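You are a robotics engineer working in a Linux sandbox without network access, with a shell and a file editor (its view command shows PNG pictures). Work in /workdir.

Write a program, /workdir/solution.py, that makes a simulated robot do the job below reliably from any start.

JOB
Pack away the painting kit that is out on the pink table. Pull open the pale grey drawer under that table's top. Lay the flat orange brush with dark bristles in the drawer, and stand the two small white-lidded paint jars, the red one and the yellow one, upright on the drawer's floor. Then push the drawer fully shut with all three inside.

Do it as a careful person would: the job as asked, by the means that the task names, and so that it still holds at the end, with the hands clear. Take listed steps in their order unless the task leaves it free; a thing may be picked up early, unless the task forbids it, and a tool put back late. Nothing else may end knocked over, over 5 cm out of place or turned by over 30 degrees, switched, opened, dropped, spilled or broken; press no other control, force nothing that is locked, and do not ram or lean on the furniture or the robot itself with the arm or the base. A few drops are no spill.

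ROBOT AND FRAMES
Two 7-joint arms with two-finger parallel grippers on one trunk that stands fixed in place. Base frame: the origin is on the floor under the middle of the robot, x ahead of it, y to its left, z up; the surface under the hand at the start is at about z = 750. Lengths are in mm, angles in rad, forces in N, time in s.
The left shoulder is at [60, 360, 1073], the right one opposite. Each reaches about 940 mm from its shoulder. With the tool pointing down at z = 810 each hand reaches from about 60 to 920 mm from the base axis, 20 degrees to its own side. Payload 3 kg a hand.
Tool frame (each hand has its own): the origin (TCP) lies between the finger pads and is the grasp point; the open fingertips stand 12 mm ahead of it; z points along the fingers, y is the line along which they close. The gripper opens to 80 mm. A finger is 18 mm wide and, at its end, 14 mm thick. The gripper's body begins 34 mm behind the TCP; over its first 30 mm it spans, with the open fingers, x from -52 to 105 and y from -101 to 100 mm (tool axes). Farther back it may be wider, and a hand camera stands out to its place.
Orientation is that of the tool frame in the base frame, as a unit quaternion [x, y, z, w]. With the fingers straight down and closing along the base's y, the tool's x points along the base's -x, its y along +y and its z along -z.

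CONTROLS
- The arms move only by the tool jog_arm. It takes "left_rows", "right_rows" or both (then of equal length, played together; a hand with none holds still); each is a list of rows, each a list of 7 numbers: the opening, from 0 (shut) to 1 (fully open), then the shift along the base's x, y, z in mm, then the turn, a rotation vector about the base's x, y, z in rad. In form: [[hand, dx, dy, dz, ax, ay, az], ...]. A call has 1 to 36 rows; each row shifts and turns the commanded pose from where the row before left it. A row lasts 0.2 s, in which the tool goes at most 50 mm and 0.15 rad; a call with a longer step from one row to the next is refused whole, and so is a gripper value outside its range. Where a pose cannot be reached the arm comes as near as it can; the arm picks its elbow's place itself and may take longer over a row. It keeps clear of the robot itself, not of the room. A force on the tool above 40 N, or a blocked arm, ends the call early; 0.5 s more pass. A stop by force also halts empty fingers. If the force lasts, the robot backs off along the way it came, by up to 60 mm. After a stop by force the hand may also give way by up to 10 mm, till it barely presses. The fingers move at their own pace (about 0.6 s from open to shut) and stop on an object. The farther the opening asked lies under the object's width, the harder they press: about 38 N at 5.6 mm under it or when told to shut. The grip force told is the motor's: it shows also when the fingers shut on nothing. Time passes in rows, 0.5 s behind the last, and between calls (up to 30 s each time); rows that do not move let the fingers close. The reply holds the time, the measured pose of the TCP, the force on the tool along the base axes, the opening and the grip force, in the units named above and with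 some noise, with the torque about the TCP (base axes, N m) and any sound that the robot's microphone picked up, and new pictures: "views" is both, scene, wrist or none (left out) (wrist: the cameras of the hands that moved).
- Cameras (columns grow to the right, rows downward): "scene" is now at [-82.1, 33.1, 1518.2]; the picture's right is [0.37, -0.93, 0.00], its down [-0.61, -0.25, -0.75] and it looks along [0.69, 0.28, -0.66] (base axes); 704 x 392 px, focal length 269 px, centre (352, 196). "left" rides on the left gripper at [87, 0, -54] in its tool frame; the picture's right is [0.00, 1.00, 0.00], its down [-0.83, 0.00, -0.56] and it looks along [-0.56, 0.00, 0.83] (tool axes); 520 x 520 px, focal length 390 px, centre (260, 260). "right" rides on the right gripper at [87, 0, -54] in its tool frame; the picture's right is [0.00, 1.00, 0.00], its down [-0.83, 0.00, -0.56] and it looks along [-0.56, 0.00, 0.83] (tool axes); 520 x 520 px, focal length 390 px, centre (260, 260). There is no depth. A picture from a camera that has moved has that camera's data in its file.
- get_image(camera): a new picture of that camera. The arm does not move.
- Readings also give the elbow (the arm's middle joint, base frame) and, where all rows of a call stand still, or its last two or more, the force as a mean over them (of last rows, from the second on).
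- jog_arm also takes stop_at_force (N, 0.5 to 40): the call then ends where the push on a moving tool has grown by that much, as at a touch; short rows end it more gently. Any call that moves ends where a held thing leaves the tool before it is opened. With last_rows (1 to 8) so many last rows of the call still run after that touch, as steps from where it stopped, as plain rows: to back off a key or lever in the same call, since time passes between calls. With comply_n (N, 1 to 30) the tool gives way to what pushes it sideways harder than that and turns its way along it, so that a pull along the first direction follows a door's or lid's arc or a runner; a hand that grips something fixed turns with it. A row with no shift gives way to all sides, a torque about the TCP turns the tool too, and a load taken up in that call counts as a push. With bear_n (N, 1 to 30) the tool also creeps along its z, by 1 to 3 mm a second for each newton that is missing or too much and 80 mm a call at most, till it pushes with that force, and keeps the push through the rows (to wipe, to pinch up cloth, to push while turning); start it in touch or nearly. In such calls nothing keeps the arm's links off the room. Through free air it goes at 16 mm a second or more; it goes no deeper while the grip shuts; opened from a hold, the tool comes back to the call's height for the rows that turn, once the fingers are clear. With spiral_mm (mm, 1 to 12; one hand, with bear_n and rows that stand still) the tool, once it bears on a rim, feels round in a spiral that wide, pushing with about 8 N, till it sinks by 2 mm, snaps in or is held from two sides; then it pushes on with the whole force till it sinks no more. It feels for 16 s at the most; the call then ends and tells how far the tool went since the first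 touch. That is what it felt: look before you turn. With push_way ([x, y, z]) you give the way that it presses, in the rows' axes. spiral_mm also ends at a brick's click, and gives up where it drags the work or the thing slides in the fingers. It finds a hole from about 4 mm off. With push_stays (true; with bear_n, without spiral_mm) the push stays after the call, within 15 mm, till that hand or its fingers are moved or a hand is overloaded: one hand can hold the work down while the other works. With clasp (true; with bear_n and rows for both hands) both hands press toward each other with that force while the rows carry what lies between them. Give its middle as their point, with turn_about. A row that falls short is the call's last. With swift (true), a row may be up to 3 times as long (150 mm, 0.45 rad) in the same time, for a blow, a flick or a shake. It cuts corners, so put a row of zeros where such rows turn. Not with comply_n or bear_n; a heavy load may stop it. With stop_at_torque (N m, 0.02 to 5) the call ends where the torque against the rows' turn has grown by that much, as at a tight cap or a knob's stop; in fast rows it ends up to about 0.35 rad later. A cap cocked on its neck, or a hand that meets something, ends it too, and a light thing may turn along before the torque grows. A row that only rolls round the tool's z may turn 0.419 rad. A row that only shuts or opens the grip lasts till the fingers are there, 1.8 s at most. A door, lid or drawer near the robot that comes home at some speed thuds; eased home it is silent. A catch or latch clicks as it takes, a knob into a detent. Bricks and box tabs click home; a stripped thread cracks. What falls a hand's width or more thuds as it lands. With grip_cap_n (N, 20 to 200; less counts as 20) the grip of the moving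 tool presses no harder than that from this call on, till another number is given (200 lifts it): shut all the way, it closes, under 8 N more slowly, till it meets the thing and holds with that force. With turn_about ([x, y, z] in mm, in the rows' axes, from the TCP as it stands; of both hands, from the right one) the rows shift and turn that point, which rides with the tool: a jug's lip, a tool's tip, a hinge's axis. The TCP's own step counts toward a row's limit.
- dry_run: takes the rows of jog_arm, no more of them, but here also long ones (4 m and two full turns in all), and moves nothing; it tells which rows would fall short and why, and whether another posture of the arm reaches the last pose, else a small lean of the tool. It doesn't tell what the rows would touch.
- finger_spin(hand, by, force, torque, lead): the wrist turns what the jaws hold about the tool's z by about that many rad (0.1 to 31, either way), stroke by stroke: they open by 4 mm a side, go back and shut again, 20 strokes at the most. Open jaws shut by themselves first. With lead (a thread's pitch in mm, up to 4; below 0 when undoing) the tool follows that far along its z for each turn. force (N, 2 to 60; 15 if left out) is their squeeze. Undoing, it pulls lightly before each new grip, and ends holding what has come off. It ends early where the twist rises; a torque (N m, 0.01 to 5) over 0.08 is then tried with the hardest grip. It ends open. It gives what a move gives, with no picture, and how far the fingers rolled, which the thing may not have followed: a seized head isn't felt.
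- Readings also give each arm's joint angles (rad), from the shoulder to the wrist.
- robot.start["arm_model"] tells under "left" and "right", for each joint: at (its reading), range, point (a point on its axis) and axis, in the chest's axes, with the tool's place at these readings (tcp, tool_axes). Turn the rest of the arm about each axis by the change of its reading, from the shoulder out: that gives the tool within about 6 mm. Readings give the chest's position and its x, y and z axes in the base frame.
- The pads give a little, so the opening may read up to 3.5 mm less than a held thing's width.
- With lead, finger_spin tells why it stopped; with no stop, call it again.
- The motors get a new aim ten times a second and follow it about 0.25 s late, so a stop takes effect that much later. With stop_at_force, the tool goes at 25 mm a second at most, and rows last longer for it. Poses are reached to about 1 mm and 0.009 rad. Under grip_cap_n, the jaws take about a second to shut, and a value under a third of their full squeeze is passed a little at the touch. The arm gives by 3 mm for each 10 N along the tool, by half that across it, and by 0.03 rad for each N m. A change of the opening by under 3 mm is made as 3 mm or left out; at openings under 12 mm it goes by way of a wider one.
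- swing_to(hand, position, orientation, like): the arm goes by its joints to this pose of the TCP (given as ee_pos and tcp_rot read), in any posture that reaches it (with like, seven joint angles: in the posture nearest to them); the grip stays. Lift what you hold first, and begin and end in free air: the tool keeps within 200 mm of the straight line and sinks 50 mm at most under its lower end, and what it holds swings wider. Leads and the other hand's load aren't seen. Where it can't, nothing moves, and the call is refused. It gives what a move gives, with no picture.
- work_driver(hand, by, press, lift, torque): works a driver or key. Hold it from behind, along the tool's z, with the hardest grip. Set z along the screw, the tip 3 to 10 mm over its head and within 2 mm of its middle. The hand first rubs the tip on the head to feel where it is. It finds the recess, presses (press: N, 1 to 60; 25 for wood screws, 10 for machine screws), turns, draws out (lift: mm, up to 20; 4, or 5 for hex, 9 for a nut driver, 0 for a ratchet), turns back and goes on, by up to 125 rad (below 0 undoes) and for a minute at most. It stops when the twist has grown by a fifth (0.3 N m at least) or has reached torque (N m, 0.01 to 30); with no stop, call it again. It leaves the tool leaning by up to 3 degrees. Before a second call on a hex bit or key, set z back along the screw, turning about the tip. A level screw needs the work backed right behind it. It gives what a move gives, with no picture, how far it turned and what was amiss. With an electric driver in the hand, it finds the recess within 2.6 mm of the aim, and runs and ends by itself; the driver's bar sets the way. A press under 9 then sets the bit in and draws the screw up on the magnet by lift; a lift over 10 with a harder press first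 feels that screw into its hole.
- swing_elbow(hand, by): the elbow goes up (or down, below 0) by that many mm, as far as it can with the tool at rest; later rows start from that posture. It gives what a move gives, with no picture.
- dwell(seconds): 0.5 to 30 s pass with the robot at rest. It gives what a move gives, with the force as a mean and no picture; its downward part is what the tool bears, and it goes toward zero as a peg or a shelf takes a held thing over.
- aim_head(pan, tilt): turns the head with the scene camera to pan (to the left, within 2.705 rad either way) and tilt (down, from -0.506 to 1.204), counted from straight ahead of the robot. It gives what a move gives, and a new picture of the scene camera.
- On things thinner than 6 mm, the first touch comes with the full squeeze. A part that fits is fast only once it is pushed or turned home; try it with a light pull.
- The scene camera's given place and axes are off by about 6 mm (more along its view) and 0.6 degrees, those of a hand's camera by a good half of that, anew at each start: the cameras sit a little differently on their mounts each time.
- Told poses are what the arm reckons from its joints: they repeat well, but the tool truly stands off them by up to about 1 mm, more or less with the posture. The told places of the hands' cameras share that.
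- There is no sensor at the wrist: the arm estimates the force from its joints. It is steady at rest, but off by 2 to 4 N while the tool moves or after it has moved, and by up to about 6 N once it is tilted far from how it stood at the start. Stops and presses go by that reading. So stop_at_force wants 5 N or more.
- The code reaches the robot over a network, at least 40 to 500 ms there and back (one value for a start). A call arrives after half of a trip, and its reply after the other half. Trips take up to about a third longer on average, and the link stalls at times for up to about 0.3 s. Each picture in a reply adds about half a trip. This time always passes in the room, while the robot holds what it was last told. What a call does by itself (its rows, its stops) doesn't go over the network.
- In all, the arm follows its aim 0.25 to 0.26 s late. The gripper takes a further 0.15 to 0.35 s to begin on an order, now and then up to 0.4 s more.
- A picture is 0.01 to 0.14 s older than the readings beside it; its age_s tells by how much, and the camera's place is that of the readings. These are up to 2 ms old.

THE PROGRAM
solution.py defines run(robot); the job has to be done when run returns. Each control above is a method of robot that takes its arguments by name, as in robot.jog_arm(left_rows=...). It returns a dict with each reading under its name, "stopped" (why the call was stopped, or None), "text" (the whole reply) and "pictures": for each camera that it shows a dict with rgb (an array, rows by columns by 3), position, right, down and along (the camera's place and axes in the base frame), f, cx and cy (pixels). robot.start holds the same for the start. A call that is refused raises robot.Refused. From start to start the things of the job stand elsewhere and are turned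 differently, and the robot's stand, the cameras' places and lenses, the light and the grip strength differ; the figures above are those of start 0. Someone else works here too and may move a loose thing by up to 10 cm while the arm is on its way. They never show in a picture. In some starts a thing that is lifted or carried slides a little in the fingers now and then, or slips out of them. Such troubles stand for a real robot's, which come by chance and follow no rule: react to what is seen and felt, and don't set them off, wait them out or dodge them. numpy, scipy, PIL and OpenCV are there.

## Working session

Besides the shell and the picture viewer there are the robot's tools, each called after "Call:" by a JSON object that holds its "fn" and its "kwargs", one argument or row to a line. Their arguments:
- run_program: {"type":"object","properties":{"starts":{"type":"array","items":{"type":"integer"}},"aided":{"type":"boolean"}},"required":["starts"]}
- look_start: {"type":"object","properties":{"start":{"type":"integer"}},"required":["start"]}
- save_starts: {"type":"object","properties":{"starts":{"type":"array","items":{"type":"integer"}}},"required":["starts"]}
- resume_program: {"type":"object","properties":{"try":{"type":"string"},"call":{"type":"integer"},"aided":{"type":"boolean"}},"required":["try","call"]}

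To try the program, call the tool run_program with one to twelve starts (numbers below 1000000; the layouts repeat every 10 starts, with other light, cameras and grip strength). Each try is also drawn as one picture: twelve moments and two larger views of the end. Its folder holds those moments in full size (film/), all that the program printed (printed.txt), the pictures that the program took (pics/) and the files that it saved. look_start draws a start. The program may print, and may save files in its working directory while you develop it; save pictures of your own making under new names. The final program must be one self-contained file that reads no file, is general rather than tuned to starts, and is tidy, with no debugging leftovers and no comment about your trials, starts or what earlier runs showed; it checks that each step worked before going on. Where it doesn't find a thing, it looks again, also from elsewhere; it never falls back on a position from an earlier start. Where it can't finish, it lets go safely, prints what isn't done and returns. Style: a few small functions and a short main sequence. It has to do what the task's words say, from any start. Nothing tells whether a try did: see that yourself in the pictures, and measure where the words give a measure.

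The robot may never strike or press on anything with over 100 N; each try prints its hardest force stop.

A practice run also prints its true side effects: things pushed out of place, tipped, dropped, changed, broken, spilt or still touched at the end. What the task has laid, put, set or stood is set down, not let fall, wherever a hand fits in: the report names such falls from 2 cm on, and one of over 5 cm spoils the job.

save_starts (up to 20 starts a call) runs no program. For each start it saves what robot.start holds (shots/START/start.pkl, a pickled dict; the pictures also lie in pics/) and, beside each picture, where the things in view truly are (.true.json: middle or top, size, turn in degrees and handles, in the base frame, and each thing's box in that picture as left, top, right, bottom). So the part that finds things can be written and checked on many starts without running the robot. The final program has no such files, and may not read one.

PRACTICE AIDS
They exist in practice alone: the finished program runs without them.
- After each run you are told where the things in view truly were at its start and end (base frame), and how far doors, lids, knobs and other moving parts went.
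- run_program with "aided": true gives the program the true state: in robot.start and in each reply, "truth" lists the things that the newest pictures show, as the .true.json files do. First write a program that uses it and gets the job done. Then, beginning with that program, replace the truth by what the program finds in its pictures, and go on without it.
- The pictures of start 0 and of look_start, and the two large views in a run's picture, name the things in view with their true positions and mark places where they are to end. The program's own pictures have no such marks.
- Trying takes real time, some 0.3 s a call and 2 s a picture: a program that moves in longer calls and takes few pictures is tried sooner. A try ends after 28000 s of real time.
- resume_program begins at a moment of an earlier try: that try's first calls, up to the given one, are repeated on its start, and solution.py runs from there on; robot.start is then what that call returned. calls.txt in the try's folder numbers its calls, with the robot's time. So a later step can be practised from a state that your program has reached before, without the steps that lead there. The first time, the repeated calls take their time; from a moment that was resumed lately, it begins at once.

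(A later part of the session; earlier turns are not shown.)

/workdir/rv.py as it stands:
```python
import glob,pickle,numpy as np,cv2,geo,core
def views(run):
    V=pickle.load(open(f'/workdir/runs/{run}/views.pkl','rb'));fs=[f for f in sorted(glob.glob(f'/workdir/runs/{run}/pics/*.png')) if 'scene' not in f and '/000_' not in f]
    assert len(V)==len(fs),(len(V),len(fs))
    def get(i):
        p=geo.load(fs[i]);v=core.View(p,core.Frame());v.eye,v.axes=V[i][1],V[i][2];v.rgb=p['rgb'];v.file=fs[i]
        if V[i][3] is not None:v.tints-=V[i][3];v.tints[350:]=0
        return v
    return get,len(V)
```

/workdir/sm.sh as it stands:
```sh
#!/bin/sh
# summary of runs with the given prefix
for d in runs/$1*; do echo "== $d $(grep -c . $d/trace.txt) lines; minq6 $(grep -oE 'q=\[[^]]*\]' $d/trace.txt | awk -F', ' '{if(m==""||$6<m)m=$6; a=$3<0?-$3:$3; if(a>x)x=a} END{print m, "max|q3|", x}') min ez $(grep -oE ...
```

Call:
{"fn": "run_program", "kwargs": {
  "starts": [21,23,24,25,26,27,28,29]
}}

```text
start 21: the program ran to its end; ended at 199 s after 96 calls; force stops 0; side effects: none; picture: runs/013_start21/film.png
truly, at the start (base frame, mm): pink table drawer middle [727.0, 187.0, 675.0], slid to 0.0 (shut 0.0, open 210.0); orange flat brush middle [686.0, 143.0, 753.0], turned -126.0 degrees; red paint jar middle [830.0, -70.0, 768.0], turned -90.0 degrees; yellow paint jar middle [810.0, 80.0, 768.0], turned -90.0 degrees; candle tin middle [559.0, 438.0, 763.0], turned -90.0 degrees; steel tweezers middle [618.0, 392.0, 754.0], turned 1.0 degrees; tweezers leaf middle [605.0, 400.0, 755.0], turned to -0.0 degrees (shut 6.0, open 0.0); curled wax shaving middle [653.0, 367.0, 751.0], turned -67.0 degrees; candle tin middle [637.0, 439.0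, 763.0], turned -90.0 degrees; curled wax shaving middle [659.0, 376.0, 751.0], turned -42.0 degrees; curled wax shaving middle [666.0, 367.0, 751.0], turned 55.0 degrees; candle tin middle [572.0, 500.0, 763.0], turned -90.0 degrees; curled wax shaving middle [679.0, 368.0, 751.0], turned 81.0 degrees; curled wax shaving middle [677.0, 379.0, 751.0], turned -2.0 degrees; curled wax shaving middle [688.0, 368.0, 751.0], turned 105.0 degrees; curled wax shaving middle [678.0, 415.0, 751.0], turned 53.0 degrees
truly, at the end (base frame, mm): pink table drawer middle [517.0, 187.0, 675.0], slid to 210.0 (shut 0.0, open 210.0); orange flat brush middle [477.0, 180.0, 667.0], turned -45.0 degrees; floor of the pink table drawer top [490.0, 187.0, 663.0], turned -90.0 degrees; red paint jar middle [830.0, -70.0, 768.0], turned -90.0 degrees; yellow paint jar middle [810.0, 80.0, 768.0], turned -90.0 degrees; candle tin middle [555.0, 561.0, 763.0], turned -90.0 degrees; candle tin middle [559.0, 438.0, 763.0], turned -90.0 degrees; candle tin middle [572.0, 500.0, 763.0], turned -90.0 degrees; candle tin middle [559.0, 622.0, 763.0], turned -90.0 degrees; tweezers leaf middle [605.0, 400.0, 755.0], turned to -0.0 degrees (shut 6.0, open 0.0); steel tweezers middle [618.0, 392.0, 754.0], turned 1.0 degrees; candle tin middle [639.0, 500.0, 763.0], turned -90.0 degrees; candle tin middle [637.0, 439.0, 763.0], turned -90.0 degrees; candle tin middle [643.0, 561.0, 763.0], turned -90.0 degrees; candle tin middle [575.0, 688.0, 763.0], turned -90.0 degrees; candle tin middle [640.0, 622.0, 763.0], turned -90.0 degrees
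truly, parts that move: pink table drawer slides from 0 (shut) to 210 (open) mm: 0 at the start, 0 to 210 on the way, 210 at the end; tweezers leaf turns from 6 (shut) to 0 (open) degrees: -0 at the start, -0 to -0 on the way, -0 at the end; clear craft case lid turns from 0 (shut) to 170 (open) degrees: -0 at the start, -0 to -0 on the way, -0 at the end; upper organiser drawer slides from 0 (shut) to 62 (open) mm: 0 at the start, 0 to 0 on the way, 0 at the end; lower organiser drawer slides from 0 (shut) to 62 (open) mm: 0 at the start, 0 to 0 on the way, 0 at the end
Setback: the right hand fell short
Setback: the right hand fell short
Setback: the right hand fell short
Setback: the right hand fell short
Setback: the right hand fell short
Setback: the right hand fell short
Not done: fill drawer, shut drawer

start 23: the program ran to its end; ended at 225 s after 124 calls; force stops 0; side effects: none; picture: runs/013_start23/film.png
truly, at the start (base frame, mm): pink table drawer middle [727.0, 237.0, 675.0], slid to 0.0 (shut 0.0, open 210.0); orange flat brush middle [616.0, 7.0, 753.0], turned -117.0 degrees; red paint jar middle [830.0, -20.0, 768.0], turned -90.0 degrees; yellow paint jar middle [810.0, 130.0, 768.0], turned -90.0 degrees; steel tweezers middle [618.0, 442.0, 754.0], turned 1.0 degrees; tweezers leaf middle [605.0, 450.0, 755.0], turned to -0.0 degrees (shut 6.0, open 0.0); curled wax shaving middle [653.0, 417.0, 751.0], turned -67.0 degrees; curled wax shaving middle [666.0, 417.0, 751.0], turned 55.0 degrees; curled wax shaving middle [659.0, 426.0, 751.0], turned -42.0 degrees; candle tin middle [559.0, 488.0, 763.0], turned -90.0 degrees; curled wax shaving middle [679.0, 418.0, 751.0], turned 81.0 degrees; curled wax shaving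 middle [677.0, 429.0, 751.0], turned -2.0 degrees; curled wax shaving middle [688.0, 418.0, 751.0], turned 105.0 degrees; candle tin middle [637.0, 489.0, 763.0], turned -90.0 degrees; curled wax shaving middle [705.0, 417.0, 751.0], turned 0.0 degrees; curled wax shaving middle [678.0, 465.0, 751.0], turned 53.0 degrees
truly, at the end (base frame, mm): pink table drawer middle [727.0, 237.0, 675.0], slid to -0.0 (shut 0.0, open 210.0); orange flat brush middle [677.0, 229.0, 667.0], turned -135.0 degrees; red paint jar middle [632.0, 271.0, 682.0], turned -99.0 degrees; yellow paint jar middle [710.0, 201.0, 682.0], turned -72.0 degrees; candle tin middle [559.0, 488.0, 763.0], turned -90.0 degrees; candle tin middle [572.0, 550.0, 763.0], turned -90.0 degrees; candle tin middle [555.0, 611.0, 763.0], turned -90.0 degrees; tweezers leaf middle [605.0, 450.0, 755.0], turned to -0.0 degrees (shut 6.0, open 0.0); steel tweezers middle [618.0, 442.0, 754.0], turned 1.0 degrees; candle tin middle [559.0, 672.0, 763.0], turned -90.0 degrees; candle tin middle [637.0, 489.0, 763.0], turned -90.0 degrees; candle tin middle [639.0, 550.0, 763.0], turned -90.0 degrees; candle tin middle [643.0, 611.0, 763.0], turned -90.0 degrees; curled wax shaving middle [653.0, 417.0, 751.0], turned -67.0 degrees; curled wax shaving middle [659.0, 426.0, 751.0], turned -42.0 degrees; candle tin middle [575.0, 738.0, 763.0], turned -90.0 degrees
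truly, parts that move: pink table drawer slides from 0 (shut) to 210 (open) mm: 0 at the start, 0 to 210 on the way, -0 at the end; tweezers leaf turns from 6 (shut) to 0 (open) degrees: -0 at the start, -0 to -0 on the way, -0 at the end; clear craft case lid turns from 0 (shut) to 170 (open) degrees: -0 at the start, -0 to -0 on the way, -0 at the end; bright pink case lid turns from 0 (shut) to 170 (open) degrees: 0 at the start, 0 to 0 on the way, 0 at the end; pale pink case lid turns from 0 (shut) to 170 (open) degrees: 0 at the start, 0 to 0 on the way, 0 at the end
Setback: the right hand fell short

start 24: the program ran to its end; ended at 280 s after 140 calls; force stops 0; side effects: none; picture: runs/013_start24/film.png
truly, at the start (base frame, mm): pink table drawer middle [727.0, 187.0, 675.0], slid to 0.0 (shut 0.0, open 210.0); orange flat brush middle [649.0, -229.0, 753.0], turned -42.0 degrees; red paint jar middle [830.0, -70.0, 768.0], turned -90.0 degrees; yellow paint jar middle [810.0, 80.0, 768.0], turned -90.0 degrees; boxed eraser middle [810.0, -210.0, 762.0], turned -90.0 degrees; red paint jar lid middle [830.0, -70.0, 784.0], turned -90.0 degrees; steel tweezers middle [618.0, 392.0, 754.0], turned 1.0 degrees; tweezers leaf middle [605.0, 400.0, 755.0], turned to -0.0 degrees (shut 6.0, open 0.0); curled wax shaving middle [653.0, 367.0, 751.0], turned -67.0 degrees; candle tin middle [559.0, 438.0, 763.0], turned -90.0 degrees; curled wax shaving middle [666.0, 367.0, 751.0], turned 55.0 degrees; curled wax shaving middle [659.0, 376.0, 751.0], turned -42.0 degrees; curled wax shaving middle [677.0, 379.0, 751.0], turned -2.0 degrees; curled wax shaving middle [688.0, 368.0, 751.0], turned 105.0 degrees; candle tin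 middle [637.0, 439.0, 763.0], turned -90.0 degrees; curled wax shaving middle [705.0, 367.0, 751.0], turned 0.0 degrees
truly, at the end (base frame, mm): pink table drawer middle [727.0, 187.0, 675.0], slid to -0.0 (shut 0.0, open 210.0); orange flat brush middle [688.0, 191.0, 667.0], turned 45.0 degrees; red paint jar middle [631.0, 221.0, 682.0], turned -115.0 degrees; yellow paint jar middle [707.0, 148.0, 682.0], turned -67.0 degrees; candle tin middle [555.0, 561.0, 763.0], turned -90.0 degrees; candle tin middle [559.0, 438.0, 763.0], turned -90.0 degrees; candle tin middle [572.0, 500.0, 763.0], turned -90.0 degrees; candle tin middle [559.0, 622.0, 763.0], turned -90.0 degrees; tweezers leaf middle [605.0, 400.0, 755.0], turned to -0.0 degrees (shut 6.0, open 0.0); steel tweezers middle [618.0, 392.0, 754.0], turned 1.0 degrees; candle tin middle [639.0, 500.0, 763.0], turned -90.0 degrees; candle tin middle [637.0, 439.0, 763.0], turned -90.0 degrees; candle tin middle [643.0, 561.0, 763.0], turned -90.0 degrees; candle tin middle [575.0, 688.0, 763.0], turned -90.0 degrees; candle tin middle [640.0, 622.0, 763.0], turned -90.0 degrees; curled wax shaving middle [653.0, 367.0, 751.0], turned -67.0 degrees
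truly, parts that move: pink table drawer slides from 0 (shut) to 210 (open) mm: 0 at the start, 0 to 210 on the way, -0 at the end; tweezers leaf turns from 6 (shut) to 0 (open) degrees: -0 at the start, -0 to -0 on the way, -0 at the end; clear craft case lid turns from 0 (shut) to 170 (open) degrees: -0 at the start, -0 to -0 on the way, -0 at the end; bright pink case lid turns from 0 (shut) to 170 (open) degrees: 0 at the start, 0 to 0 on the way, 0 at the end; pale pink case lid turns from 0 (shut) to 170 (open) degrees: 0 at the start, 0 to 0 on the way, 0 at the end
Setback: the orange brush is not in the hand

start 25: the program ran to its end; ended at 126 s after 69 calls; force stops 0; side effects: none; picture: runs/013_start25/film.png
truly, at the start (base frame, mm): pink table drawer middle [727.0, 187.0, 675.0], slid to 0.0 (shut 0.0, open 210.0); orange flat brush middle [681.0, -179.0, 753.0], turned 77.0 degrees; red paint jar middle [830.0, -70.0, 768.0], turned -90.0 degrees; yellow paint jar middle [810.0, 80.0, 768.0], turned -90.0 degrees; candle tin middle [559.0, 438.0, 763.0], turned -90.0 degrees; boxed eraser middle [810.0, -210.0, 762.0], turned -90.0 degrees; steel tweezers middle [618.0, 392.0, 754.0], turned 1.0 degrees; tweezers leaf middle [605.0, 401.0, 755.0], turned to -0.0 degrees (shut 6.0, open 0.0); red paint jar lid middle [830.0, -70.0, 784.0], turned -90.0 degrees; curled wax shaving middle [653.0, 367.0, 751.0], turned -67.0 degrees; candle tin middle [572.0, 500.0, 763.0], turned -90.0 degrees; candle tin middle [637.0, 439.0, 763.0], turned -90.0 degrees; curled wax shaving middle [659.0, 377.0, 751.0], turned -42.0 degrees; curled wax shaving middle [677.0, 379.0, 751.0], turned -2.0 degrees; curled wax shaving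 middle [678.0, 415.0, 751.0], turned 53.0 degrees; candle tin middle [639.0, 500.0, 763.0], turned -90.0 degrees
truly, at the end (base frame, mm): pink table drawer middle [517.0, 187.0, 675.0], slid to 210.0 (shut 0.0, open 210.0); orange flat brush middle [681.0, -179.0, 753.0], turned 77.0 degrees; floor of the pink table drawer top [490.0, 187.0, 663.0], turned -90.0 degrees; red paint jar middle [830.0, -70.0, 768.0], turned -90.0 degrees; yellow paint jar middle [810.0, 80.0, 768.0], turned -90.0 degrees; candle tin middle [555.0, 561.0, 763.0], turned -90.0 degrees; candle tin middle [559.0, 438.0, 763.0], turned -90.0 degrees; candle tin middle [572.0, 500.0, 763.0], turned -90.0 degrees; candle tin middle [559.0, 622.0, 763.0], turned -90.0 degrees; tweezers leaf middle [605.0, 401.0, 755.0], turned to -0.0 degrees (shut 6.0, open 0.0); steel tweezers middle [618.0, 392.0, 754.0], turned 1.0 degrees; candle tin middle [639.0, 500.0, 763.0], turned -90.0 degrees; candle tin middle [637.0, 439.0, 763.0], turned -90.0 degrees; candle tin middle [642.0, 561.0, 763.0], turned -90.0 degrees; candle tin middle [575.0, 688.0, 763.0], turned -90.0 degrees; candle tin middle [640.0, 622.0, 763.0], turned -90.0 degrees
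truly, parts that move: pink table drawer slides from 0 (shut) to 210 (open) mm: 0 at the start, 0 to 210 on the way, 210 at the end; tweezers leaf turns from 6 (shut) to 0 (open) degrees: -0 at the start, -0 to -0 on the way, -0 at the end
Setback: the orange brush is no longer where it was
Setback: the orange brush is no longer where it was
Setback: the orange brush is no longer where it was
Setback: the orange brush is no longer where it was
Setback: the orange brush is no longer where it was
Setback: the orange brush is no longer where it was
Not done: fill drawer, shut drawer

start 26: the program ran to its end; ended at 156 s after 93 calls; force stops 0; side effects: none; picture: runs/013_start26/film.png
truly, at the start (base frame, mm): pink table drawer middle [646.0, -381.0, 675.0], slid to 0.0 (shut 0.0, open 210.0); orange flat brush middle [699.0, -484.0, 753.0], turned 123.0 degrees; red paint jar middle [538.0, -636.0, 768.0], turned -135.0 degrees; yellow paint jar middle [629.0, -516.0, 768.0], turned -135.0 degrees; candle tin middle [705.0, -85.0, 763.0], turned -135.0 degrees; steel tweezers middle [714.0, -160.0, 754.0], turned -44.0 degrees; tweezers leaf middle [711.0, -144.0, 755.0], turned to -0.0 degrees (shut 6.0, open 0.0); red paint jar lid middle [538.0, -636.0, 784.0], turned -135.0 degrees; yellow paint jar lid middle [629.0, -516.0, 784.0], turned -135.0 degrees; candle tin middle [758.0, -51.0, 763.0], turned -135.0 degrees; curled wax shaving middle [721.0, -202.0, 751.0], turned -112.0 degrees; candle tin middle [761.0, -140.0, 763.0], turned -135.0 degrees; curled wax shaving middle [732.0, -199.0, 751.0], turned -87.0 degrees; curled wax shaving middle [731.0, -211.0, 751.0], turned 10.0 degrees; candle tin middle [789.0,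 4.0, 763.0], turned -135.0 degrees; curled wax shaving middle [747.0, -211.0, 751.0], turned -47.0 degrees
truly, at the end (base frame, mm): pink table drawer middle [646.0, -381.0, 675.0], slid to -0.0 (shut 0.0, open 210.0); boxed eraser middle [424.0, -721.0, 762.0], turned -135.0 degrees; toy frog middle [605.0, -812.0, 814.0], turned -149.0 degrees; toy crab middle [689.0, -723.0, 797.0], turned -143.0 degrees; toy mouse middle [645.0, -781.0, 803.0], turned -149.0 degrees; toy lamb middle [714.0, -697.0, 796.0], turned -143.0 degrees; toy duck middle [670.0, -758.0, 792.0], turned -143.0 degrees
truly, parts that move: pink table drawer slides from 0 (shut) to 210 (open) mm: 0 at the start, 0 to 210 on the way, -0 at the end; tweezers leaf turns from 6 (shut) to 0 (open) degrees: -0 at the start, -0 to -0 on the way, -0 at the end; clear craft case lid turns from 0 (shut) to 170 (open) degrees: -0 at the start, -0 to -0 on the way, -0 at the end; pale pink case lid turns from 0 (shut) to 170 (open) degrees: 0 at the start, 0 to 0 on the way, 0 at the end; upper organiser drawer slides from 0 (shut) to 62 (open) mm: 0 at the start, 0 to 0 on the way, 0 at the end; bright pink case lid turns from 0 (shut) to 170 (open) degrees: 0 at the start, 0 to 0 on the way, 0 at the end; lower organiser drawer slides from 0 (shut) to 62 (open) mm: 0 at the start, 0 to 0 on the way, 0 at the end

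start 27: the program ran to its end; ended at 238 s after 136 calls; force stops 0; side effects: none; picture: runs/013_start27/film.png
truly, at the start (base frame, mm): pink table drawer middle [727.0, 137.0, 675.0], slid to 0.0 (shut 0.0, open 210.0); orange flat brush middle [698.0, -50.0, 753.0], turned -27.0 degrees; red paint jar middle [830.0, -120.0, 768.0], turned -90.0 degrees; yellow paint jar middle [810.0, 30.0, 768.0], turned -90.0 degrees; candle tin middle [559.0, 388.0, 763.0], turned -90.0 degrees; steel tweezers middle [618.0, 342.0, 754.0], turned 1.0 degrees; tweezers leaf middle [605.0, 351.0, 755.0], turned to -0.0 degrees (shut 6.0, open 0.0); candle tin middle [637.0, 389.0, 763.0], turned -90.0 degrees; curled wax shaving middle [653.0, 317.0, 751.0], turned -67.0 degrees; curled wax shaving middle [659.0, 327.0, 751.0], turned -42.0 degrees; candle tin middle [572.0, 450.0, 763.0], turned -90.0 degrees; curled wax shaving middle [666.0, 317.0, 751.0], turned 55.0 degrees; curled wax shaving middle [677.0, 329.0, 751.0], turned -2.0 degrees; curled wax shaving middle [678.0, 365.0, 751.0], turned 53.0 degrees; curled wax shaving middle [679.0, 318.0, 751.0], turned 81.0 degrees; candle tin middle [639.0, 450.0, 763.0], turned -90.0 degrees
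truly, at the end (base frame, mm): pink table drawer middle [727.0, 137.0, 675.0], slid to -0.0 (shut 0.0, open 210.0); orange flat brush middle [690.0, 139.0, 667.0], turned 45.0 degrees; red paint jar middle [631.0, 169.0, 682.0], turned -111.0 degrees; yellow paint jar middle [712.0, 98.0, 682.0], turned -62.0 degrees; candle tin middle [555.0, 511.0, 763.0], turned -90.0 degrees; candle tin middle [559.0, 572.0, 763.0], turned -90.0 degrees; candle tin middle [572.0, 450.0, 763.0], turned -90.0 degrees; candle tin middle [559.0, 388.0, 763.0], turned -90.0 degrees; candle tin middle [575.0, 638.0, 763.0], turned -90.0 degrees; candle tin middle [642.0, 511.0, 763.0], turned -90.0 degrees; candle tin middle [639.0, 450.0, 763.0], turned -90.0 degrees; candle tin middle [640.0, 572.0, 763.0], turned -90.0 degrees; tweezers leaf middle [605.0, 351.0, 755.0], turned to -0.0 degrees (shut 6.0, open 0.0); candle tin middle [637.0, 389.0, 763.0], turned -90.0 degrees; steel tweezers middle [618.0, 342.0, 754.0], turned 1.0 degrees; candle tin middle [637.0, 633.0, 763.0], turned -90.0 degrees
truly, parts that move: pink table drawer slides from 0 (shut) to 210 (open) mm: 0 at the start, 0 to 210 on the way, -0 at the end; tweezers leaf turns from 6 (shut) to 0 (open) degrees: -0 at the start, -0 to -0 on the way, -0 at the end; clear craft case lid turns from 0 (shut) to 170 (open) degrees: -0 at the start, -0 to -0 on the way, -0 at the end; bright pink case lid turns from 0 (shut) to 170 (open) degrees: 0 at the start, 0 to 0 on the way, 0 at the end; pale pink case lid turns from 0 (shut) to 170 (open) degrees: 0 at the start, 0 to 0 on the way, 0 at the end
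Setback: the orange brush is not in the hand

start 28: the program ran to its end; ended at 101 s after 59 calls; force stops 0; side effects: none; picture: runs/013_start28/film.png
truly, at the start (base frame, mm): pink table drawer middle [777.0, 137.0, 675.0], slid to 0.0 (shut 0.0, open 210.0); orange flat brush middle [763.0, -32.0, 753.0], turned 85.0 degrees; red paint jar middle [880.0, -120.0, 768.0], turned -90.0 degrees; yellow paint jar middle [860.0, 30.0, 768.0], turned -90.0 degrees; candle tin middle [609.0, 388.0, 763.0], turned -90.0 degrees; steel tweezers middle [668.0, 342.0, 754.0], turned 1.0 degrees; tweezers leaf middle [655.0, 350.0, 755.0], turned to -0.0 degrees (shut 6.0, open 0.0); candle tin middle [622.0, 450.0, 763.0], turned -90.0 degrees; curled wax shaving middle [703.0, 317.0, 751.0], turned -67.0 degrees; candle tin middle [687.0, 389.0, 763.0], turned -90.0 degrees; curled wax shaving middle [709.0, 326.0, 751.0], turned -42.0 degrees; curled wax shaving middle [716.0, 317.0, 751.0], turned 55.0 degrees; curled wax shaving middle [727.0, 329.0, 751.0], turned -2.0 degrees; curled wax shaving middle [738.0, 318.0, 751.0], turned 105.0 degrees; curled wax shaving middle [728.0, 365.0, 751.0], turned 53.0 degrees; candle tin middle [689.0, 450.0, 763.0], turned -90.0 degrees
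truly, at the end (base frame, mm): pink table drawer middle [567.0, 137.0, 675.0], slid to 210.0 (shut 0.0, open 210.0); orange flat brush middle [763.0, -32.0, 753.0], turned 85.0 degrees; floor of the pink table drawer top [540.0, 137.0, 663.0], turned -90.0 degrees; red paint jar middle [880.0, -120.0, 768.0], turned -90.0 degrees; yellow paint jar middle [860.0, 30.0, 768.0], turned -90.0 degrees; candle tin middle [605.0, 511.0, 763.0], turned -90.0 degrees; candle tin middle [609.0, 572.0, 763.0], turned -90.0 degrees; candle tin middle [622.0, 450.0, 763.0], turned -90.0 degrees; candle tin middle [609.0, 388.0, 763.0], turned -90.0 degrees; candle tin middle [625.0, 638.0, 763.0], turned -90.0 degrees; candle tin middle [693.0, 511.0, 763.0], turned -90.0 degrees; candle tin middle [689.0, 450.0, 763.0], turned -90.0 degrees; candle tin middle [690.0, 572.0, 763.0], turned -90.0 degrees; tweezers leaf middle [655.0, 350.0, 755.0], turned to -0.0 degrees (shut 6.0, open 0.0); steel tweezers middle [668.0, 342.0, 754.0], turned 1.0 degrees; hot plate dial middle [625.0, 729.0, 778.0], turned to 0.0 degrees (shut 0.0, open 243.0)
truly, parts that move: pink table drawer slides from 0 (shut) to 210 (open) mm: 0 at the start, 0 to 210 on the way, 210 at the end; tweezers leaf turns from 6 (shut) to 0 (open) degrees: -0 at the start, -0 to -0 on the way, -0 at the end; hot plate dial turns from 0 (shut) to 243 (open) degrees: 0 at the start, 0 to 0 on the way, 0 at the end; clear craft case lid turns from 0 (shut) to 170 (open) degrees: -0 at the start, -0 to -0 on the way, -0 at the end; bright pink case lid turns from 0 (shut) to 170 (open) degrees: 0 at the start, 0 to 0 on the way, 0 at the end
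Setback: the orange brush is no longer where it was
Setback: the orange brush is no longer where it was
Setback: the orange brush is no longer where it was
Setback: the orange brush is no longer where it was
Setback: the orange brush is no longer where it was
Setback: the orange brush is no longer where it was
Not done: fill drawer, shut drawer

start 29: the program ran to its end; ended at 214 s after 107 calls; force stops 0; side effects: none; picture: runs/013_start29/film.png
truly, at the start (base frame, mm): pink table drawer middle [727.0, 87.0, 675.0], slid to 0.0 (shut 0.0, open 210.0); orange flat brush middle [637.0, 72.0, 753.0], turned 146.0 degrees; red paint jar middle [830.0, -170.0, 768.0], turned -90.0 degrees; yellow paint jar middle [810.0, -20.0, 768.0], turned -90.0 degrees; candle tin middle [559.0, 338.0, 763.0], turned -90.0 degrees; steel tweezers middle [618.0, 292.0, 754.0], turned 1.0 degrees; tweezers leaf middle [605.0, 300.0, 755.0], turned to -0.0 degrees (shut 6.0, open 0.0); curled wax shaving middle [653.0, 267.0, 751.0], turned -67.0 degrees; candle tin middle [637.0, 339.0, 763.0], turned -90.0 degrees; curled wax shaving middle [659.0, 276.0, 751.0], turned -42.0 degrees; curled wax shaving middle [666.0, 267.0, 751.0], turned 55.0 degrees; curled wax shaving middle [679.0, 268.0, 751.0], turned 81.0 degrees; curled wax shaving middle [677.0, 279.0, 751.0], turned -2.0 degrees; candle tin middle [572.0, 400.0, 763.0], turned -90.0 degrees; curled wax shaving middle [688.0, 268.0, 751.0], turned 105.0 degrees; curled wax shaving middle [678.0, 315.0, 751.0], turned 53.0 degrees
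truly, at the end (base frame, mm): pink table drawer middle [727.0, 87.0, 675.0], slid to -0.0 (shut 0.0, open 210.0); orange flat brush middle [688.0, 90.0, 667.0], turned 46.0 degrees; yellow paint jar middle [708.0, 50.0, 682.0], turned -116.0 degrees; candle tin middle [555.0, 461.0, 763.0], turned -90.0 degrees; candle tin middle [559.0, 522.0, 763.0], turned -90.0 degrees; candle tin middle [575.0, 588.0, 763.0], turned -90.0 degrees; candle tin middle [572.0, 400.0, 763.0], turned -90.0 degrees; candle tin middle [559.0, 338.0, 763.0], turned -90.0 degrees; hot plate dial middle [575.0, 679.0, 778.0], turned to 0.0 degrees (shut 0.0, open 243.0); candle tin middle [640.0, 522.0, 763.0], turned -90.0 degrees; candle tin middle [643.0, 461.0, 763.0], turned -90.0 degrees; candle tin middle [637.0, 583.0, 763.0], turned -90.0 degrees; candle tin middle [639.0, 400.0, 763.0], turned -90.0 degrees; steel melting pot middle [619.0, 729.0, 850.0], turned -97.0 degrees; candle tin middle [637.0, 339.0, 763.0], turned -90.0 degrees; tweezers leaf middle [605.0, 300.0, 755.0], turned to -0.0 degrees (shut 6.0, open 0.0)
truly, parts that move: pink table drawer slides from 0 (shut) to 210 (open) mm: 0 at the start, 0 to 210 on the way, -0 at the end; tweezers leaf turns from 6 (shut) to 0 (open) degrees: -0 at the start, -0 to -0 on the way, -0 at the end; hot plate dial turns from 0 (shut) to 243 (open) degrees: 0 at the start, 0 to 0 on the way, 0 at the end; clear craft case lid turns from 0 (shut) to 170 (open) degrees: -0 at the start, -0 to -0 on the way, -0 at the end; bright pink case lid turns from 0 (shut) to 170 (open) degrees: 0 at the start, 0 to 0 on the way, 0 at the end; pale pink case lid turns from 0 (shut) to 170 (open) degrees: 0 at the start, 0 to 0 on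 the way, 0 at the end; lower organiser drawer slides from 0 (shut) to 62 (open) mm: 0 at the start, 0 to 0 on the way, 0 at the end
```

```bash
cd /workdir; ./sm.sh 013 | cut -c1-200 | awk '!/^[0-9]+: ?!pack/' | uniq | head -90; grep -n -B12 -m1 '!' runs/013_start21/trace.txt | cut -c1-190
```

```text
== runs/013_start21 174 lines; minq6 0.05 max|q3| 2.15 min ez 1005
94: t=114.0 r at=[ 252.7 -256. 38.9] err=[-7.6 -3.4 19.4] F=[1.0, 0.9, 1.4] w=62.2 ez=1020 ['right hand out of reach, approached as far as the arm can: row 4 (row 4: join
95: !pick_up the right hand fell short
98:t=116.3 r at=[ 252.6 -255.8 90.3] err= F=[0.0, 1.6, 1.2] w=62.2 ez=1049 ['right hand out of reach, approached as far as the arm can: row 1 (row 1: joint 1 at its end (
112: t=132.5 r at=[ 252.8 -254.8 33.8] err=[-6.5 -2.8 14.3] F=[0.0, 1.0, 0.3] w=62.2 ez=1019 ['right hand out of reach, approached as far as the arm can: row 5 (row 5: jo
113: !pick_up the right hand fell short
116:t=134.6 r at=[ 252.6 -255.1 90.6] err= F=[-0.8, 1.9, -1.6] w=62.2 ez=1050 ['right hand out of reach, approached as far as the arm can: row 1 (row 1: joint 1 at its en
130: t=150.9 r at=[ 253.4 -254.3 38.5] err=[-5.7 -2.9 19. ] F=[-2.0, 0.7, 2.0] w=62.2 ez=1020 ['right hand out of reach, approached as far as the arm can: row 4 (row 4: j
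131: !pick_up the right hand fell short
134:t=153.0 r at=[ 252.9 -254.4 89.5] err= F=[-0.2, 0.4, 1.2] w=62.2 ez=1042 ['right hand out of reach, approached as far as the arm can: row 1 (row 1: joint 1 at its end
148: t=169.5 r at=[ 254.1 -254.9 35. ] err=[-5.2 -2.9 15.5] F=[-1.3, -0.5, -0.1] w=62.2 ez=1019 ['right hand out of reach, approached as far as the arm can: row 5 (row 5:
149: !pick_up the right hand fell short
152:t=171.5 r at=[ 253.1 -254.9 89.6] err= F=[-1.8, -1.9, 0.8] w=62.2 ez=1046 ['right hand out of reach, approached as far as the arm can: row 1 (row 1: joint 1 at its en
166: t=187.8 r at=[ 252.9 -254.5 38.2] err=[-6.5 -2.5 18.7] F=[-0.7, 0.1, -0.5] w=62.2 ez=1020 ['right hand out of reach, approached as far as the arm can: row 4 (row 4: 
167: !pick_up the right hand fell short
170:t=189.9 r at=[ 252.7 -255.1 90.1] err= F=[-1.1, 1.6, 1.5] w=62.2 ez=1043 ['right hand out of reach, approached as far as the arm can: row 1 (row 1: joint 1 at its end
172:t=191.8 r at=[ 252.7 -255.3 90.1] err= F=[-1.1, 1.5, 1.9] w=62.2 ez=1043 ['right hand out of reach, approached as far as the arm can: row 1 (row 1: joint 1 at its end
{ora:P([-100. -2. -87.] -0.77)}
1.27 73.74 208.73 
== runs/013_start23 196 lines; minq6 -0.13 max|q3| 0.8 min ez 956
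64: t=72.3 r at=[39.6 -6.9 67. ] err=[-0.4 -6.9 1. ] F=[0.6, -0.8, -0.3] w=18.6 ez=1042 ['right hand out of reach, approached as far as the arm can: row 12 (row 12: the a
112: t=126.8 r at=[ 61.3 -29.3 67.1] err=[ 21.3 -65.3 1.1] F=[1.6, -0.4, -1.4] w=29.6 ez=1060 ['right hand out of reach, approached as far as the arm can: row 13 (row 13:
114:t=132.9 r at=[ 58.9 -31.2 21.7] err=[ -2.4 -1.9 104.7] F=[0.7, -0.5, -0.1] w=29.6 ez=1038 ow 28 (right hand): the force on the tool changed by as much as ['right hand
{ora:P([-100.2 0.2 -87. ] -2.34) red:P([-151. 37.5 -87. ] None) yel:P([-72.5 -32. -87. ] None)}
1.51 76.30 209.71 209.68 1.39 
== runs/013_start24 222 lines; minq6 0.13 max|q3| 0.7 min ez 1019
68: !pick_up the orange brush is not in the hand
{ora:P([-97.5 0.5 -87. ] 0.78) red:P([-150. 36. -87.] None) yel:P([-73.5 -36.5 -87. ] None)}
1.48 76.71 209.94 209.77 1.19 
== runs/013_start25 131 lines; minq6 0.52 max|q3| 0.53 min ez 1019
62: !pick_up the orange brush is no longer where it was
78: !pick_up the orange brush is no longer where it was
94: !pick_up the orange brush is no longer where it was
110: !pick_up the orange brush is no longer where it was
126: !pick_up the orange brush is no longer where it was
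1.71 75.60 209.31 
== runs/013_start26 147 lines; minq6 -0.16 max|q3| 1.13 min ez 1121
{ora:P([-100.9 -2.1 -87. ] -2.35) red:P([-150.5 36.5 -87. ] None) yel:P([-72.5 -36. -87. ] None)}
1.54 76.48 209.70 208.69 0.65 
== runs/013_start27 216 lines; minq6 0.06 max|q3| 0.78 min ez 1052
65: !pick_up the orange brush is not in the hand
{ora:P([-99.6 -1.4 -87. ] 0.78) red:P([-153. 35.5 -87. ] None) yel:P([-73. -36.5 -87. ] None)}
1.55 74.58 209.82 209.94 1.56 
== runs/013_start28 116 lines; minq6 0.49 max|q3| 0.46 min ez 1023
59: !pick_up the orange brush is no longer where it was
72: !pick_up the orange brush is no longer where it was
85: !pick_up the orange brush is no longer where it was
98: !pick_up the orange brush is no longer where it was
111: !pick_up the orange brush is no longer where it was
1.15 77.35 209.21 
== runs/013_start29 169 lines; minq6 -0.04 max|q3| 0.86 min ez 1079
{ora:P([-98.9 -0.1 -87. ] 0.78) red:P([-151. 35.5 -87. ] None) yel:P([-74.5 -35. -87. ] None)}
1.18 76.17 209.61 209.22 1.13 
83-   =see_lid (. red [ 264.8 -255.6    0. ]) P([ 262.3 -254.6    0. ] None)
84-  =see (. red) P([ 262.3 -254.6    0. ] None)
85- =search  (P([ 262.3 -254.6    0. ] None) .)
86- t=102.8 l at=[-175.1  312.9  280.1] err=[0.1 0.5 0.1] F=[-0.1, -0.7, -0.6] w=37.8 q=[-0.13, -0.52, -0.26, 2.69, -0.16, 0.98, 0.03] ez=1386  
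87- frame [571.7 185.7 750. ] -0.64 cam [-1.1 -1.9  2.8] [-0.5 -2.5  0. ]
88- =see_room (. R [ 262.3 -254.6    0. ]) [ 150. -230.    0.]
89- >pick_up (R red P([ 262.3 -254.6    0. ] None) 3.51 [ 0.1 -0.3  0. ])
90-  t=109.7 r at=[ 234.5 -266.7  115.9] err=[-0.2 -1.4  0.9] F=[0.1, -0.9, 2.7] w=62.2 q=[2.86, -1.19, -2.15, 1.29, -1.16, 0.9, -2.64] ez=1148  
91-  pic 11
92-  =see_lid (. red [ 262.3 -254.6    0. ]) P([ 260.3 -252.6    0. ] None)
93-  t=111.3 r at=[ 247.2 -258.1   63.1] err=[-0.6 -0.7  0.6] F=[-0.3, 0.2, -0.3] w=62.2 q=[2.85, -1.48, -1.91, 1.13, -1.49, 1.03, -2.64] ez=1073  
94-  t=114.0 r at=[ 252.7 -256.    38.9] err=[-7.6 -3.4 19.4] F=[1.0, 0.9, 1.4] w=62.2 q=[2.85, -1.72, -1.63, 1.07, -1.81, 1.18, -2.68] ez=1020  ['right hand out of reach, approached as far 
95: !pick_up the right hand fell short
```

```bash
cd /workdir && for s in 25 28; do grep -B8 -m1 '!' runs/013_start$s/trace.txt | cut -c1-150; done; grep -B6 -m1 '!' runs/013_start23/trace.txt | cut -c1-190; for s in 24 27; do grep -B11 -A8 -m1 '!' runs/013_start$s/trace.txt | sed -E 's/q=.*//' | cut -c1-120; done
```

```text
  t=63.7 r at=[ -59.6 -130.7  235. ] err=[ 0.4 -0.7  0. ] F=[1.2, 1.3, -0.1] w=0.0 q=[0.94, 0.29, -0.11, 1.94, -0.48, 0.96, 1.83] ez=1352  
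  pic 7
  =see (. ora) P([ 105.1 -368.     0. ] 1.34)
 =search  (P([ 105.1 -368.     0. ] 1.34) .)
 >pick_up (R ora P([ 105.1 -368.     0. ] 1.34) 1.34 [ 0. -0.  0.])
  t=68.7 r at=[ 103.9 -368.3  112.4] err=[-1.2 -0.3  0.4] F=[-0.8, -0.1, 1.0] w=46.4 q=[0.09, 0.56, 0.2, 1.86, -0.16, 0.74, -0.96] ez=1299  
  pic 8
  =see (. ora) None
 !pick_up the orange brush is no longer where it was
  t=58.7 r at=[ -59.9 -128.9  235.5] err=[0.1 1.1 0.5] F=[0.3, 0.6, 0.5] w=0.0 q=[0.81, 0.2, -0.16, 2.15, -0.48, 0.5, 1.04] ez=1366  
  pic 6
  =see (. ora) P([ 137.8 -174.4    0. ] 1.48)
 =search  (P([ 137.8 -174.4    0. ] 1.48) .)
 >pick_up (R ora P([ 137.8 -174.4    0. ] 1.48) 1.48 [ 0. -0.  0.])
  t=62.3 r at=[ 137.5 -174.7  112.5] err=[-0.3 -0.4  0.5] F=[-0.7, 1.7, -0.3] w=46.2 q=[0.29, 0.98, 0.22, 1.12, -0.21, 1.06, -0.96] ez=1183  
  pic 7
  =see (. ora) None
 !pick_up the orange brush is no longer where it was
  =see_lid (. red [ 139.  -254.9    0. ]) P([ 141.  -254.4    0. ] None)
  t=118.3 r at=[ 140.7 -254.6   65.7] err=[-0.2 -0.2 -0.8] F=[1.4, 0.4, 0.5] w=61.6 q=[0.46, 0.9, 0.03, 1.36, -0.04, 0.88, 0.02] ez=1204  
  t=120.7 r at=[ 140.3 -254.4   21.3] err=[-0.6 -0.  -0.2] F=[-0.3, -0.6, -0.2] w=61.6 q=[0.46, 0.99, 0.03, 1.33, -0.04, 0.83, 0.03] ez=1178  
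  t=122.4 r at=[ 141.4 -254.1   21.9] err= F=[1.1, -0.6, -0.3] w=29.6 q=[0.46, 0.99, 0.03, 1.32, -0.04, 0.83, 0.03] ez=1178  
  t=123.6 r at=[ 140.9 -254.7   65.1] err=[-0.5 -0.6 -0.9] F=[1.2, 0.0, -0.8] w=29.6 q=[0.45, 0.9, 0.04, 1.36, -0.04, 0.88, 0.02] ez=1203  
 t=126.8 r at=[ 61.3 -29.3  67.1] err=[ 21.3 -65.3   1.1] F=[1.6, -0.4, -1.4] w=29.6 q=[0.78, 1.35, 0.0, 0.52, -0.0, 1.27, 0.67] ez=1060  ['right hand out of reach, approached as far as the 
!pack the right hand fell short
 =search  (P([  70.2 -405.5    0. ] -0.72) .)
 >pick_up (R ora P([  70.2 -405.5    0. ] -0.72) -0.72 [ 0. -0.  0.])
  t=69.3 r at=[  70.7 -406.4  112.3] err=[ 0.4 -0.8  0.3] F=[-0.7, 1.9, 0.9] w=46.4 
  pic 8
  =see (. ora) P([  71.1 -408.     0. ] -0.73)
  t=71.2 r at=[  70.8 -408.    32.6] err=[-0.3 -0.   0.6] F=[0.3, 0.2, 1.0] w=46.4 
  t=73.8 r at=[  70.2 -408.2   18.1] err=[-1.  -0.2 14.1] F=[-0.2, 0.9, 1.3] w=46.4 
  t=75.1 r at=[  70.5 -408.    18.1] err=[-0.7 -0.  14.1] F=[1.1, 0.9, 0.6] w=46.4 
  t=76.1 r at=[  70.5 -407.7   19.4] err=[-0.   0.3 -0.2] F=[0.8, 0.8, -0.2] w=46.4 
  t=78.0 r at=[  70.5 -407.7   19.5] err= F=[0.7, 0.6, -0.2] w=0.0 
  t=79.4 r at=[  70.4 -408.4   65.4] err=[-0.1 -0.7 -0.6] F=[0.8, 0.8, 0.0] w=0.0 
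 !pick_up the orange brush is not in the hand
!pack the orange brush is not in the hand
t=80.4 r at=[  70.5 -407.4   90.6] err=[0.1 1.  0.6] F=[0.6, 1.8, -0.9] w=0.0 
>pack (. ora {})
 >search (. ora)
  t=83.2 r at=[ -59.  -131.1  234.9] err=[ 1.  -1.1 -0.1] F=[0.4, -0.2, -1.3] w=0.0 
  pic 9
  =see (. ora) None
  t=85.9 r at=[ -60.5 -130.   234.8] err=[-0.5 -0.  -0.2] F=[0.8, 1.3, -3.8] w=0.0 
 =search  (P([ 117.8 -182.1    0. ] -0.47) .)
 >pick_up (R ora P([ 117.8 -182.1    0. ] -0.47) -0.47 [ 0. -0.  0.])
  t=58.0 r at=[ 117.8 -182.4  112.4] err=[ 0.1 -0.3  0.4] F=[-0.4, 1.8, 1.8] w=45.9 
  pic 7
  =see (. ora) P([ 116.8 -182.1    0. ] -0.47)
  t=59.3 r at=[ 117.4 -181.8   31.6] err=[ 0.6  0.3 -0.4] F=[-1.4, -0.2, -0.3] w=45.9 
  t=62.1 r at=[ 117.3 -181.3   18. ] err=[ 0.8  0.9 14. ] F=[-1.4, -0.1, 0.8] w=45.9 
  t=63.7 r at=[ 117.  -181.5   17.9] err=[ 0.5  0.7 13.9] F=[-2.0, 0.2, 0.6] w=45.9 
  t=64.4 r at=[ 115.7 -181.8   18.7] err=[-1.3 -0.3 -0.7] F=[-1.7, -0.2, -1.1] w=45.9 
  t=65.6 r at=[ 115.7 -181.8   18.9] err= F=[-1.8, -0.2, -1.0] w=0.0 
  t=66.7 r at=[ 116.3 -182.2   66.4] err=[ 0.6 -0.4  0.4] F=[-0.7, -1.2, 0.8] w=0.0 
 !pick_up the orange brush is not in the hand
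!pack the orange brush is not in the hand
t=67.6 r at=[ 115.8 -182.4   89.5] err=[-0.5 -0.2 -0.5] F=[0.0, -2.0, 2.1] w=0.0 
>pack (. ora {})
 >search (. ora)
  t=69.6 r at=[ -59.5 -129.4  234.7] err=[ 0.5  0.6 -0.3] F=[0.1, -0.5, -0.1] w=0.0 
  pic 8
  =see (. ora) P([  77.5 -122.7    0. ] -0.45)
 =search  (P([  77.5 -122.7    0. ] -0.45) .)
```

```bash
cd /workdir && grep -E '=see \(. ora' runs/013_start2[3-9]/trace.txt | cut -c10-100 | uniq | head -40; python3 - <<'E'
import rv,numpy as np,cv2
ims=[]
for run,i in (('013_start25',8),('013_start28',7),('013_start27',7),('013_start27',9)):
    get,n=rv.views(run);ims.append(cv2.resize(get(i).rgb,(400,400)))
cv2.imwrite('v/m.png',np.hstack(ims)[...,::-1])
E
```

```text
start23/trace.txt:  =see (. ora) P([  46.1 -219.9    0. ] -2.03)
start23/trace.txt:  =see (. ora) P([  48.4 -220.5    0. ] -2.02)
start24/trace.txt:  =see (. ora) None
start24/trace.txt:  =see (. ora) P([  70.2 -405.5    0. ] -0.72)
start24/trace.txt:  =see (. ora) P([  71.1 -408.     0. ] -0.73)
start24/trace.txt:  =see (. ora) None
start24/trace.txt:  =see (. ora) P([ 132.1 -421.6    0. ] -0.7)
start24/trace.txt:  =see (. ora) P([ 133.9 -424.7    0. ] -0.71)
start25/trace.txt:  =see (. ora) None
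start25/trace.txt:  =see (. ora) P([ 105.1 -368.     0. ] 1.34)
start25/trace.txt:  =see (. ora) None
start25/trace.txt:  =see (. ora) P([ 104.8 -368.2    0. ] 1.34)
start25/trace.txt:  =see (. ora) None
start25/trace.txt:  =see (. ora) P([ 104.9 -367.5    0. ] 1.34)
start25/trace.txt:  =see (. ora) None
start25/trace.txt:  =see (. ora) P([ 104.8 -367.4    0. ] 1.35)
start25/trace.txt:  =see (. ora) None
start25/trace.txt:  =see (. ora) P([ 105.  -368.2    0. ] 1.34)
start25/trace.txt:  =see (. ora) None
start26/trace.txt:  =see (. ora) P([271.2 -34.1   0. ] 2.93)
start26/trace.txt:  =see (. ora) P([271.7 -33.8   0. ] 2.93)
start27/trace.txt:  =see (. ora) P([ 117.8 -182.1    0. ] -0.47)
start27/trace.txt:  =see (. ora) P([ 116.8 -182.1    0. ] -0.47)
start27/trace.txt:  =see (. ora) P([  77.5 -122.7    0. ] -0.45)
start27/trace.txt:  =see (. ora) P([  76.4 -122.8    0. ] -0.45)
start28/trace.txt:  =see (. ora) P([ 137.8 -174.4    0. ] 1.48)
start28/trace.txt:  =see (. ora) None
start28/trace.txt:  =see (. ora) P([ 138.1 -174.3    0. ] 1.47)
start28/trace.txt:  =see (. ora) None
start28/trace.txt:  =see (. ora) P([ 137.6 -174.4    0. ] 1.48)
start28/trace.txt:  =see (. ora) None
start28/trace.txt:  =see (. ora) P([ 137.6 -174.2    0. ] 1.48)
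start28/trace.txt:  =see (. ora) None
start28/trace.txt:  =see (. ora) P([ 137.5 -174.3    0. ] 1.48)
start28/trace.txt:  =see (. ora) None
start29/trace.txt:  =see (. ora) P([ 68.9 -18.2   0. ] 2.54)
start29/trace.txt:  =see (. ora) P([ 73.1 -18.7   0. ] 2.56)
```

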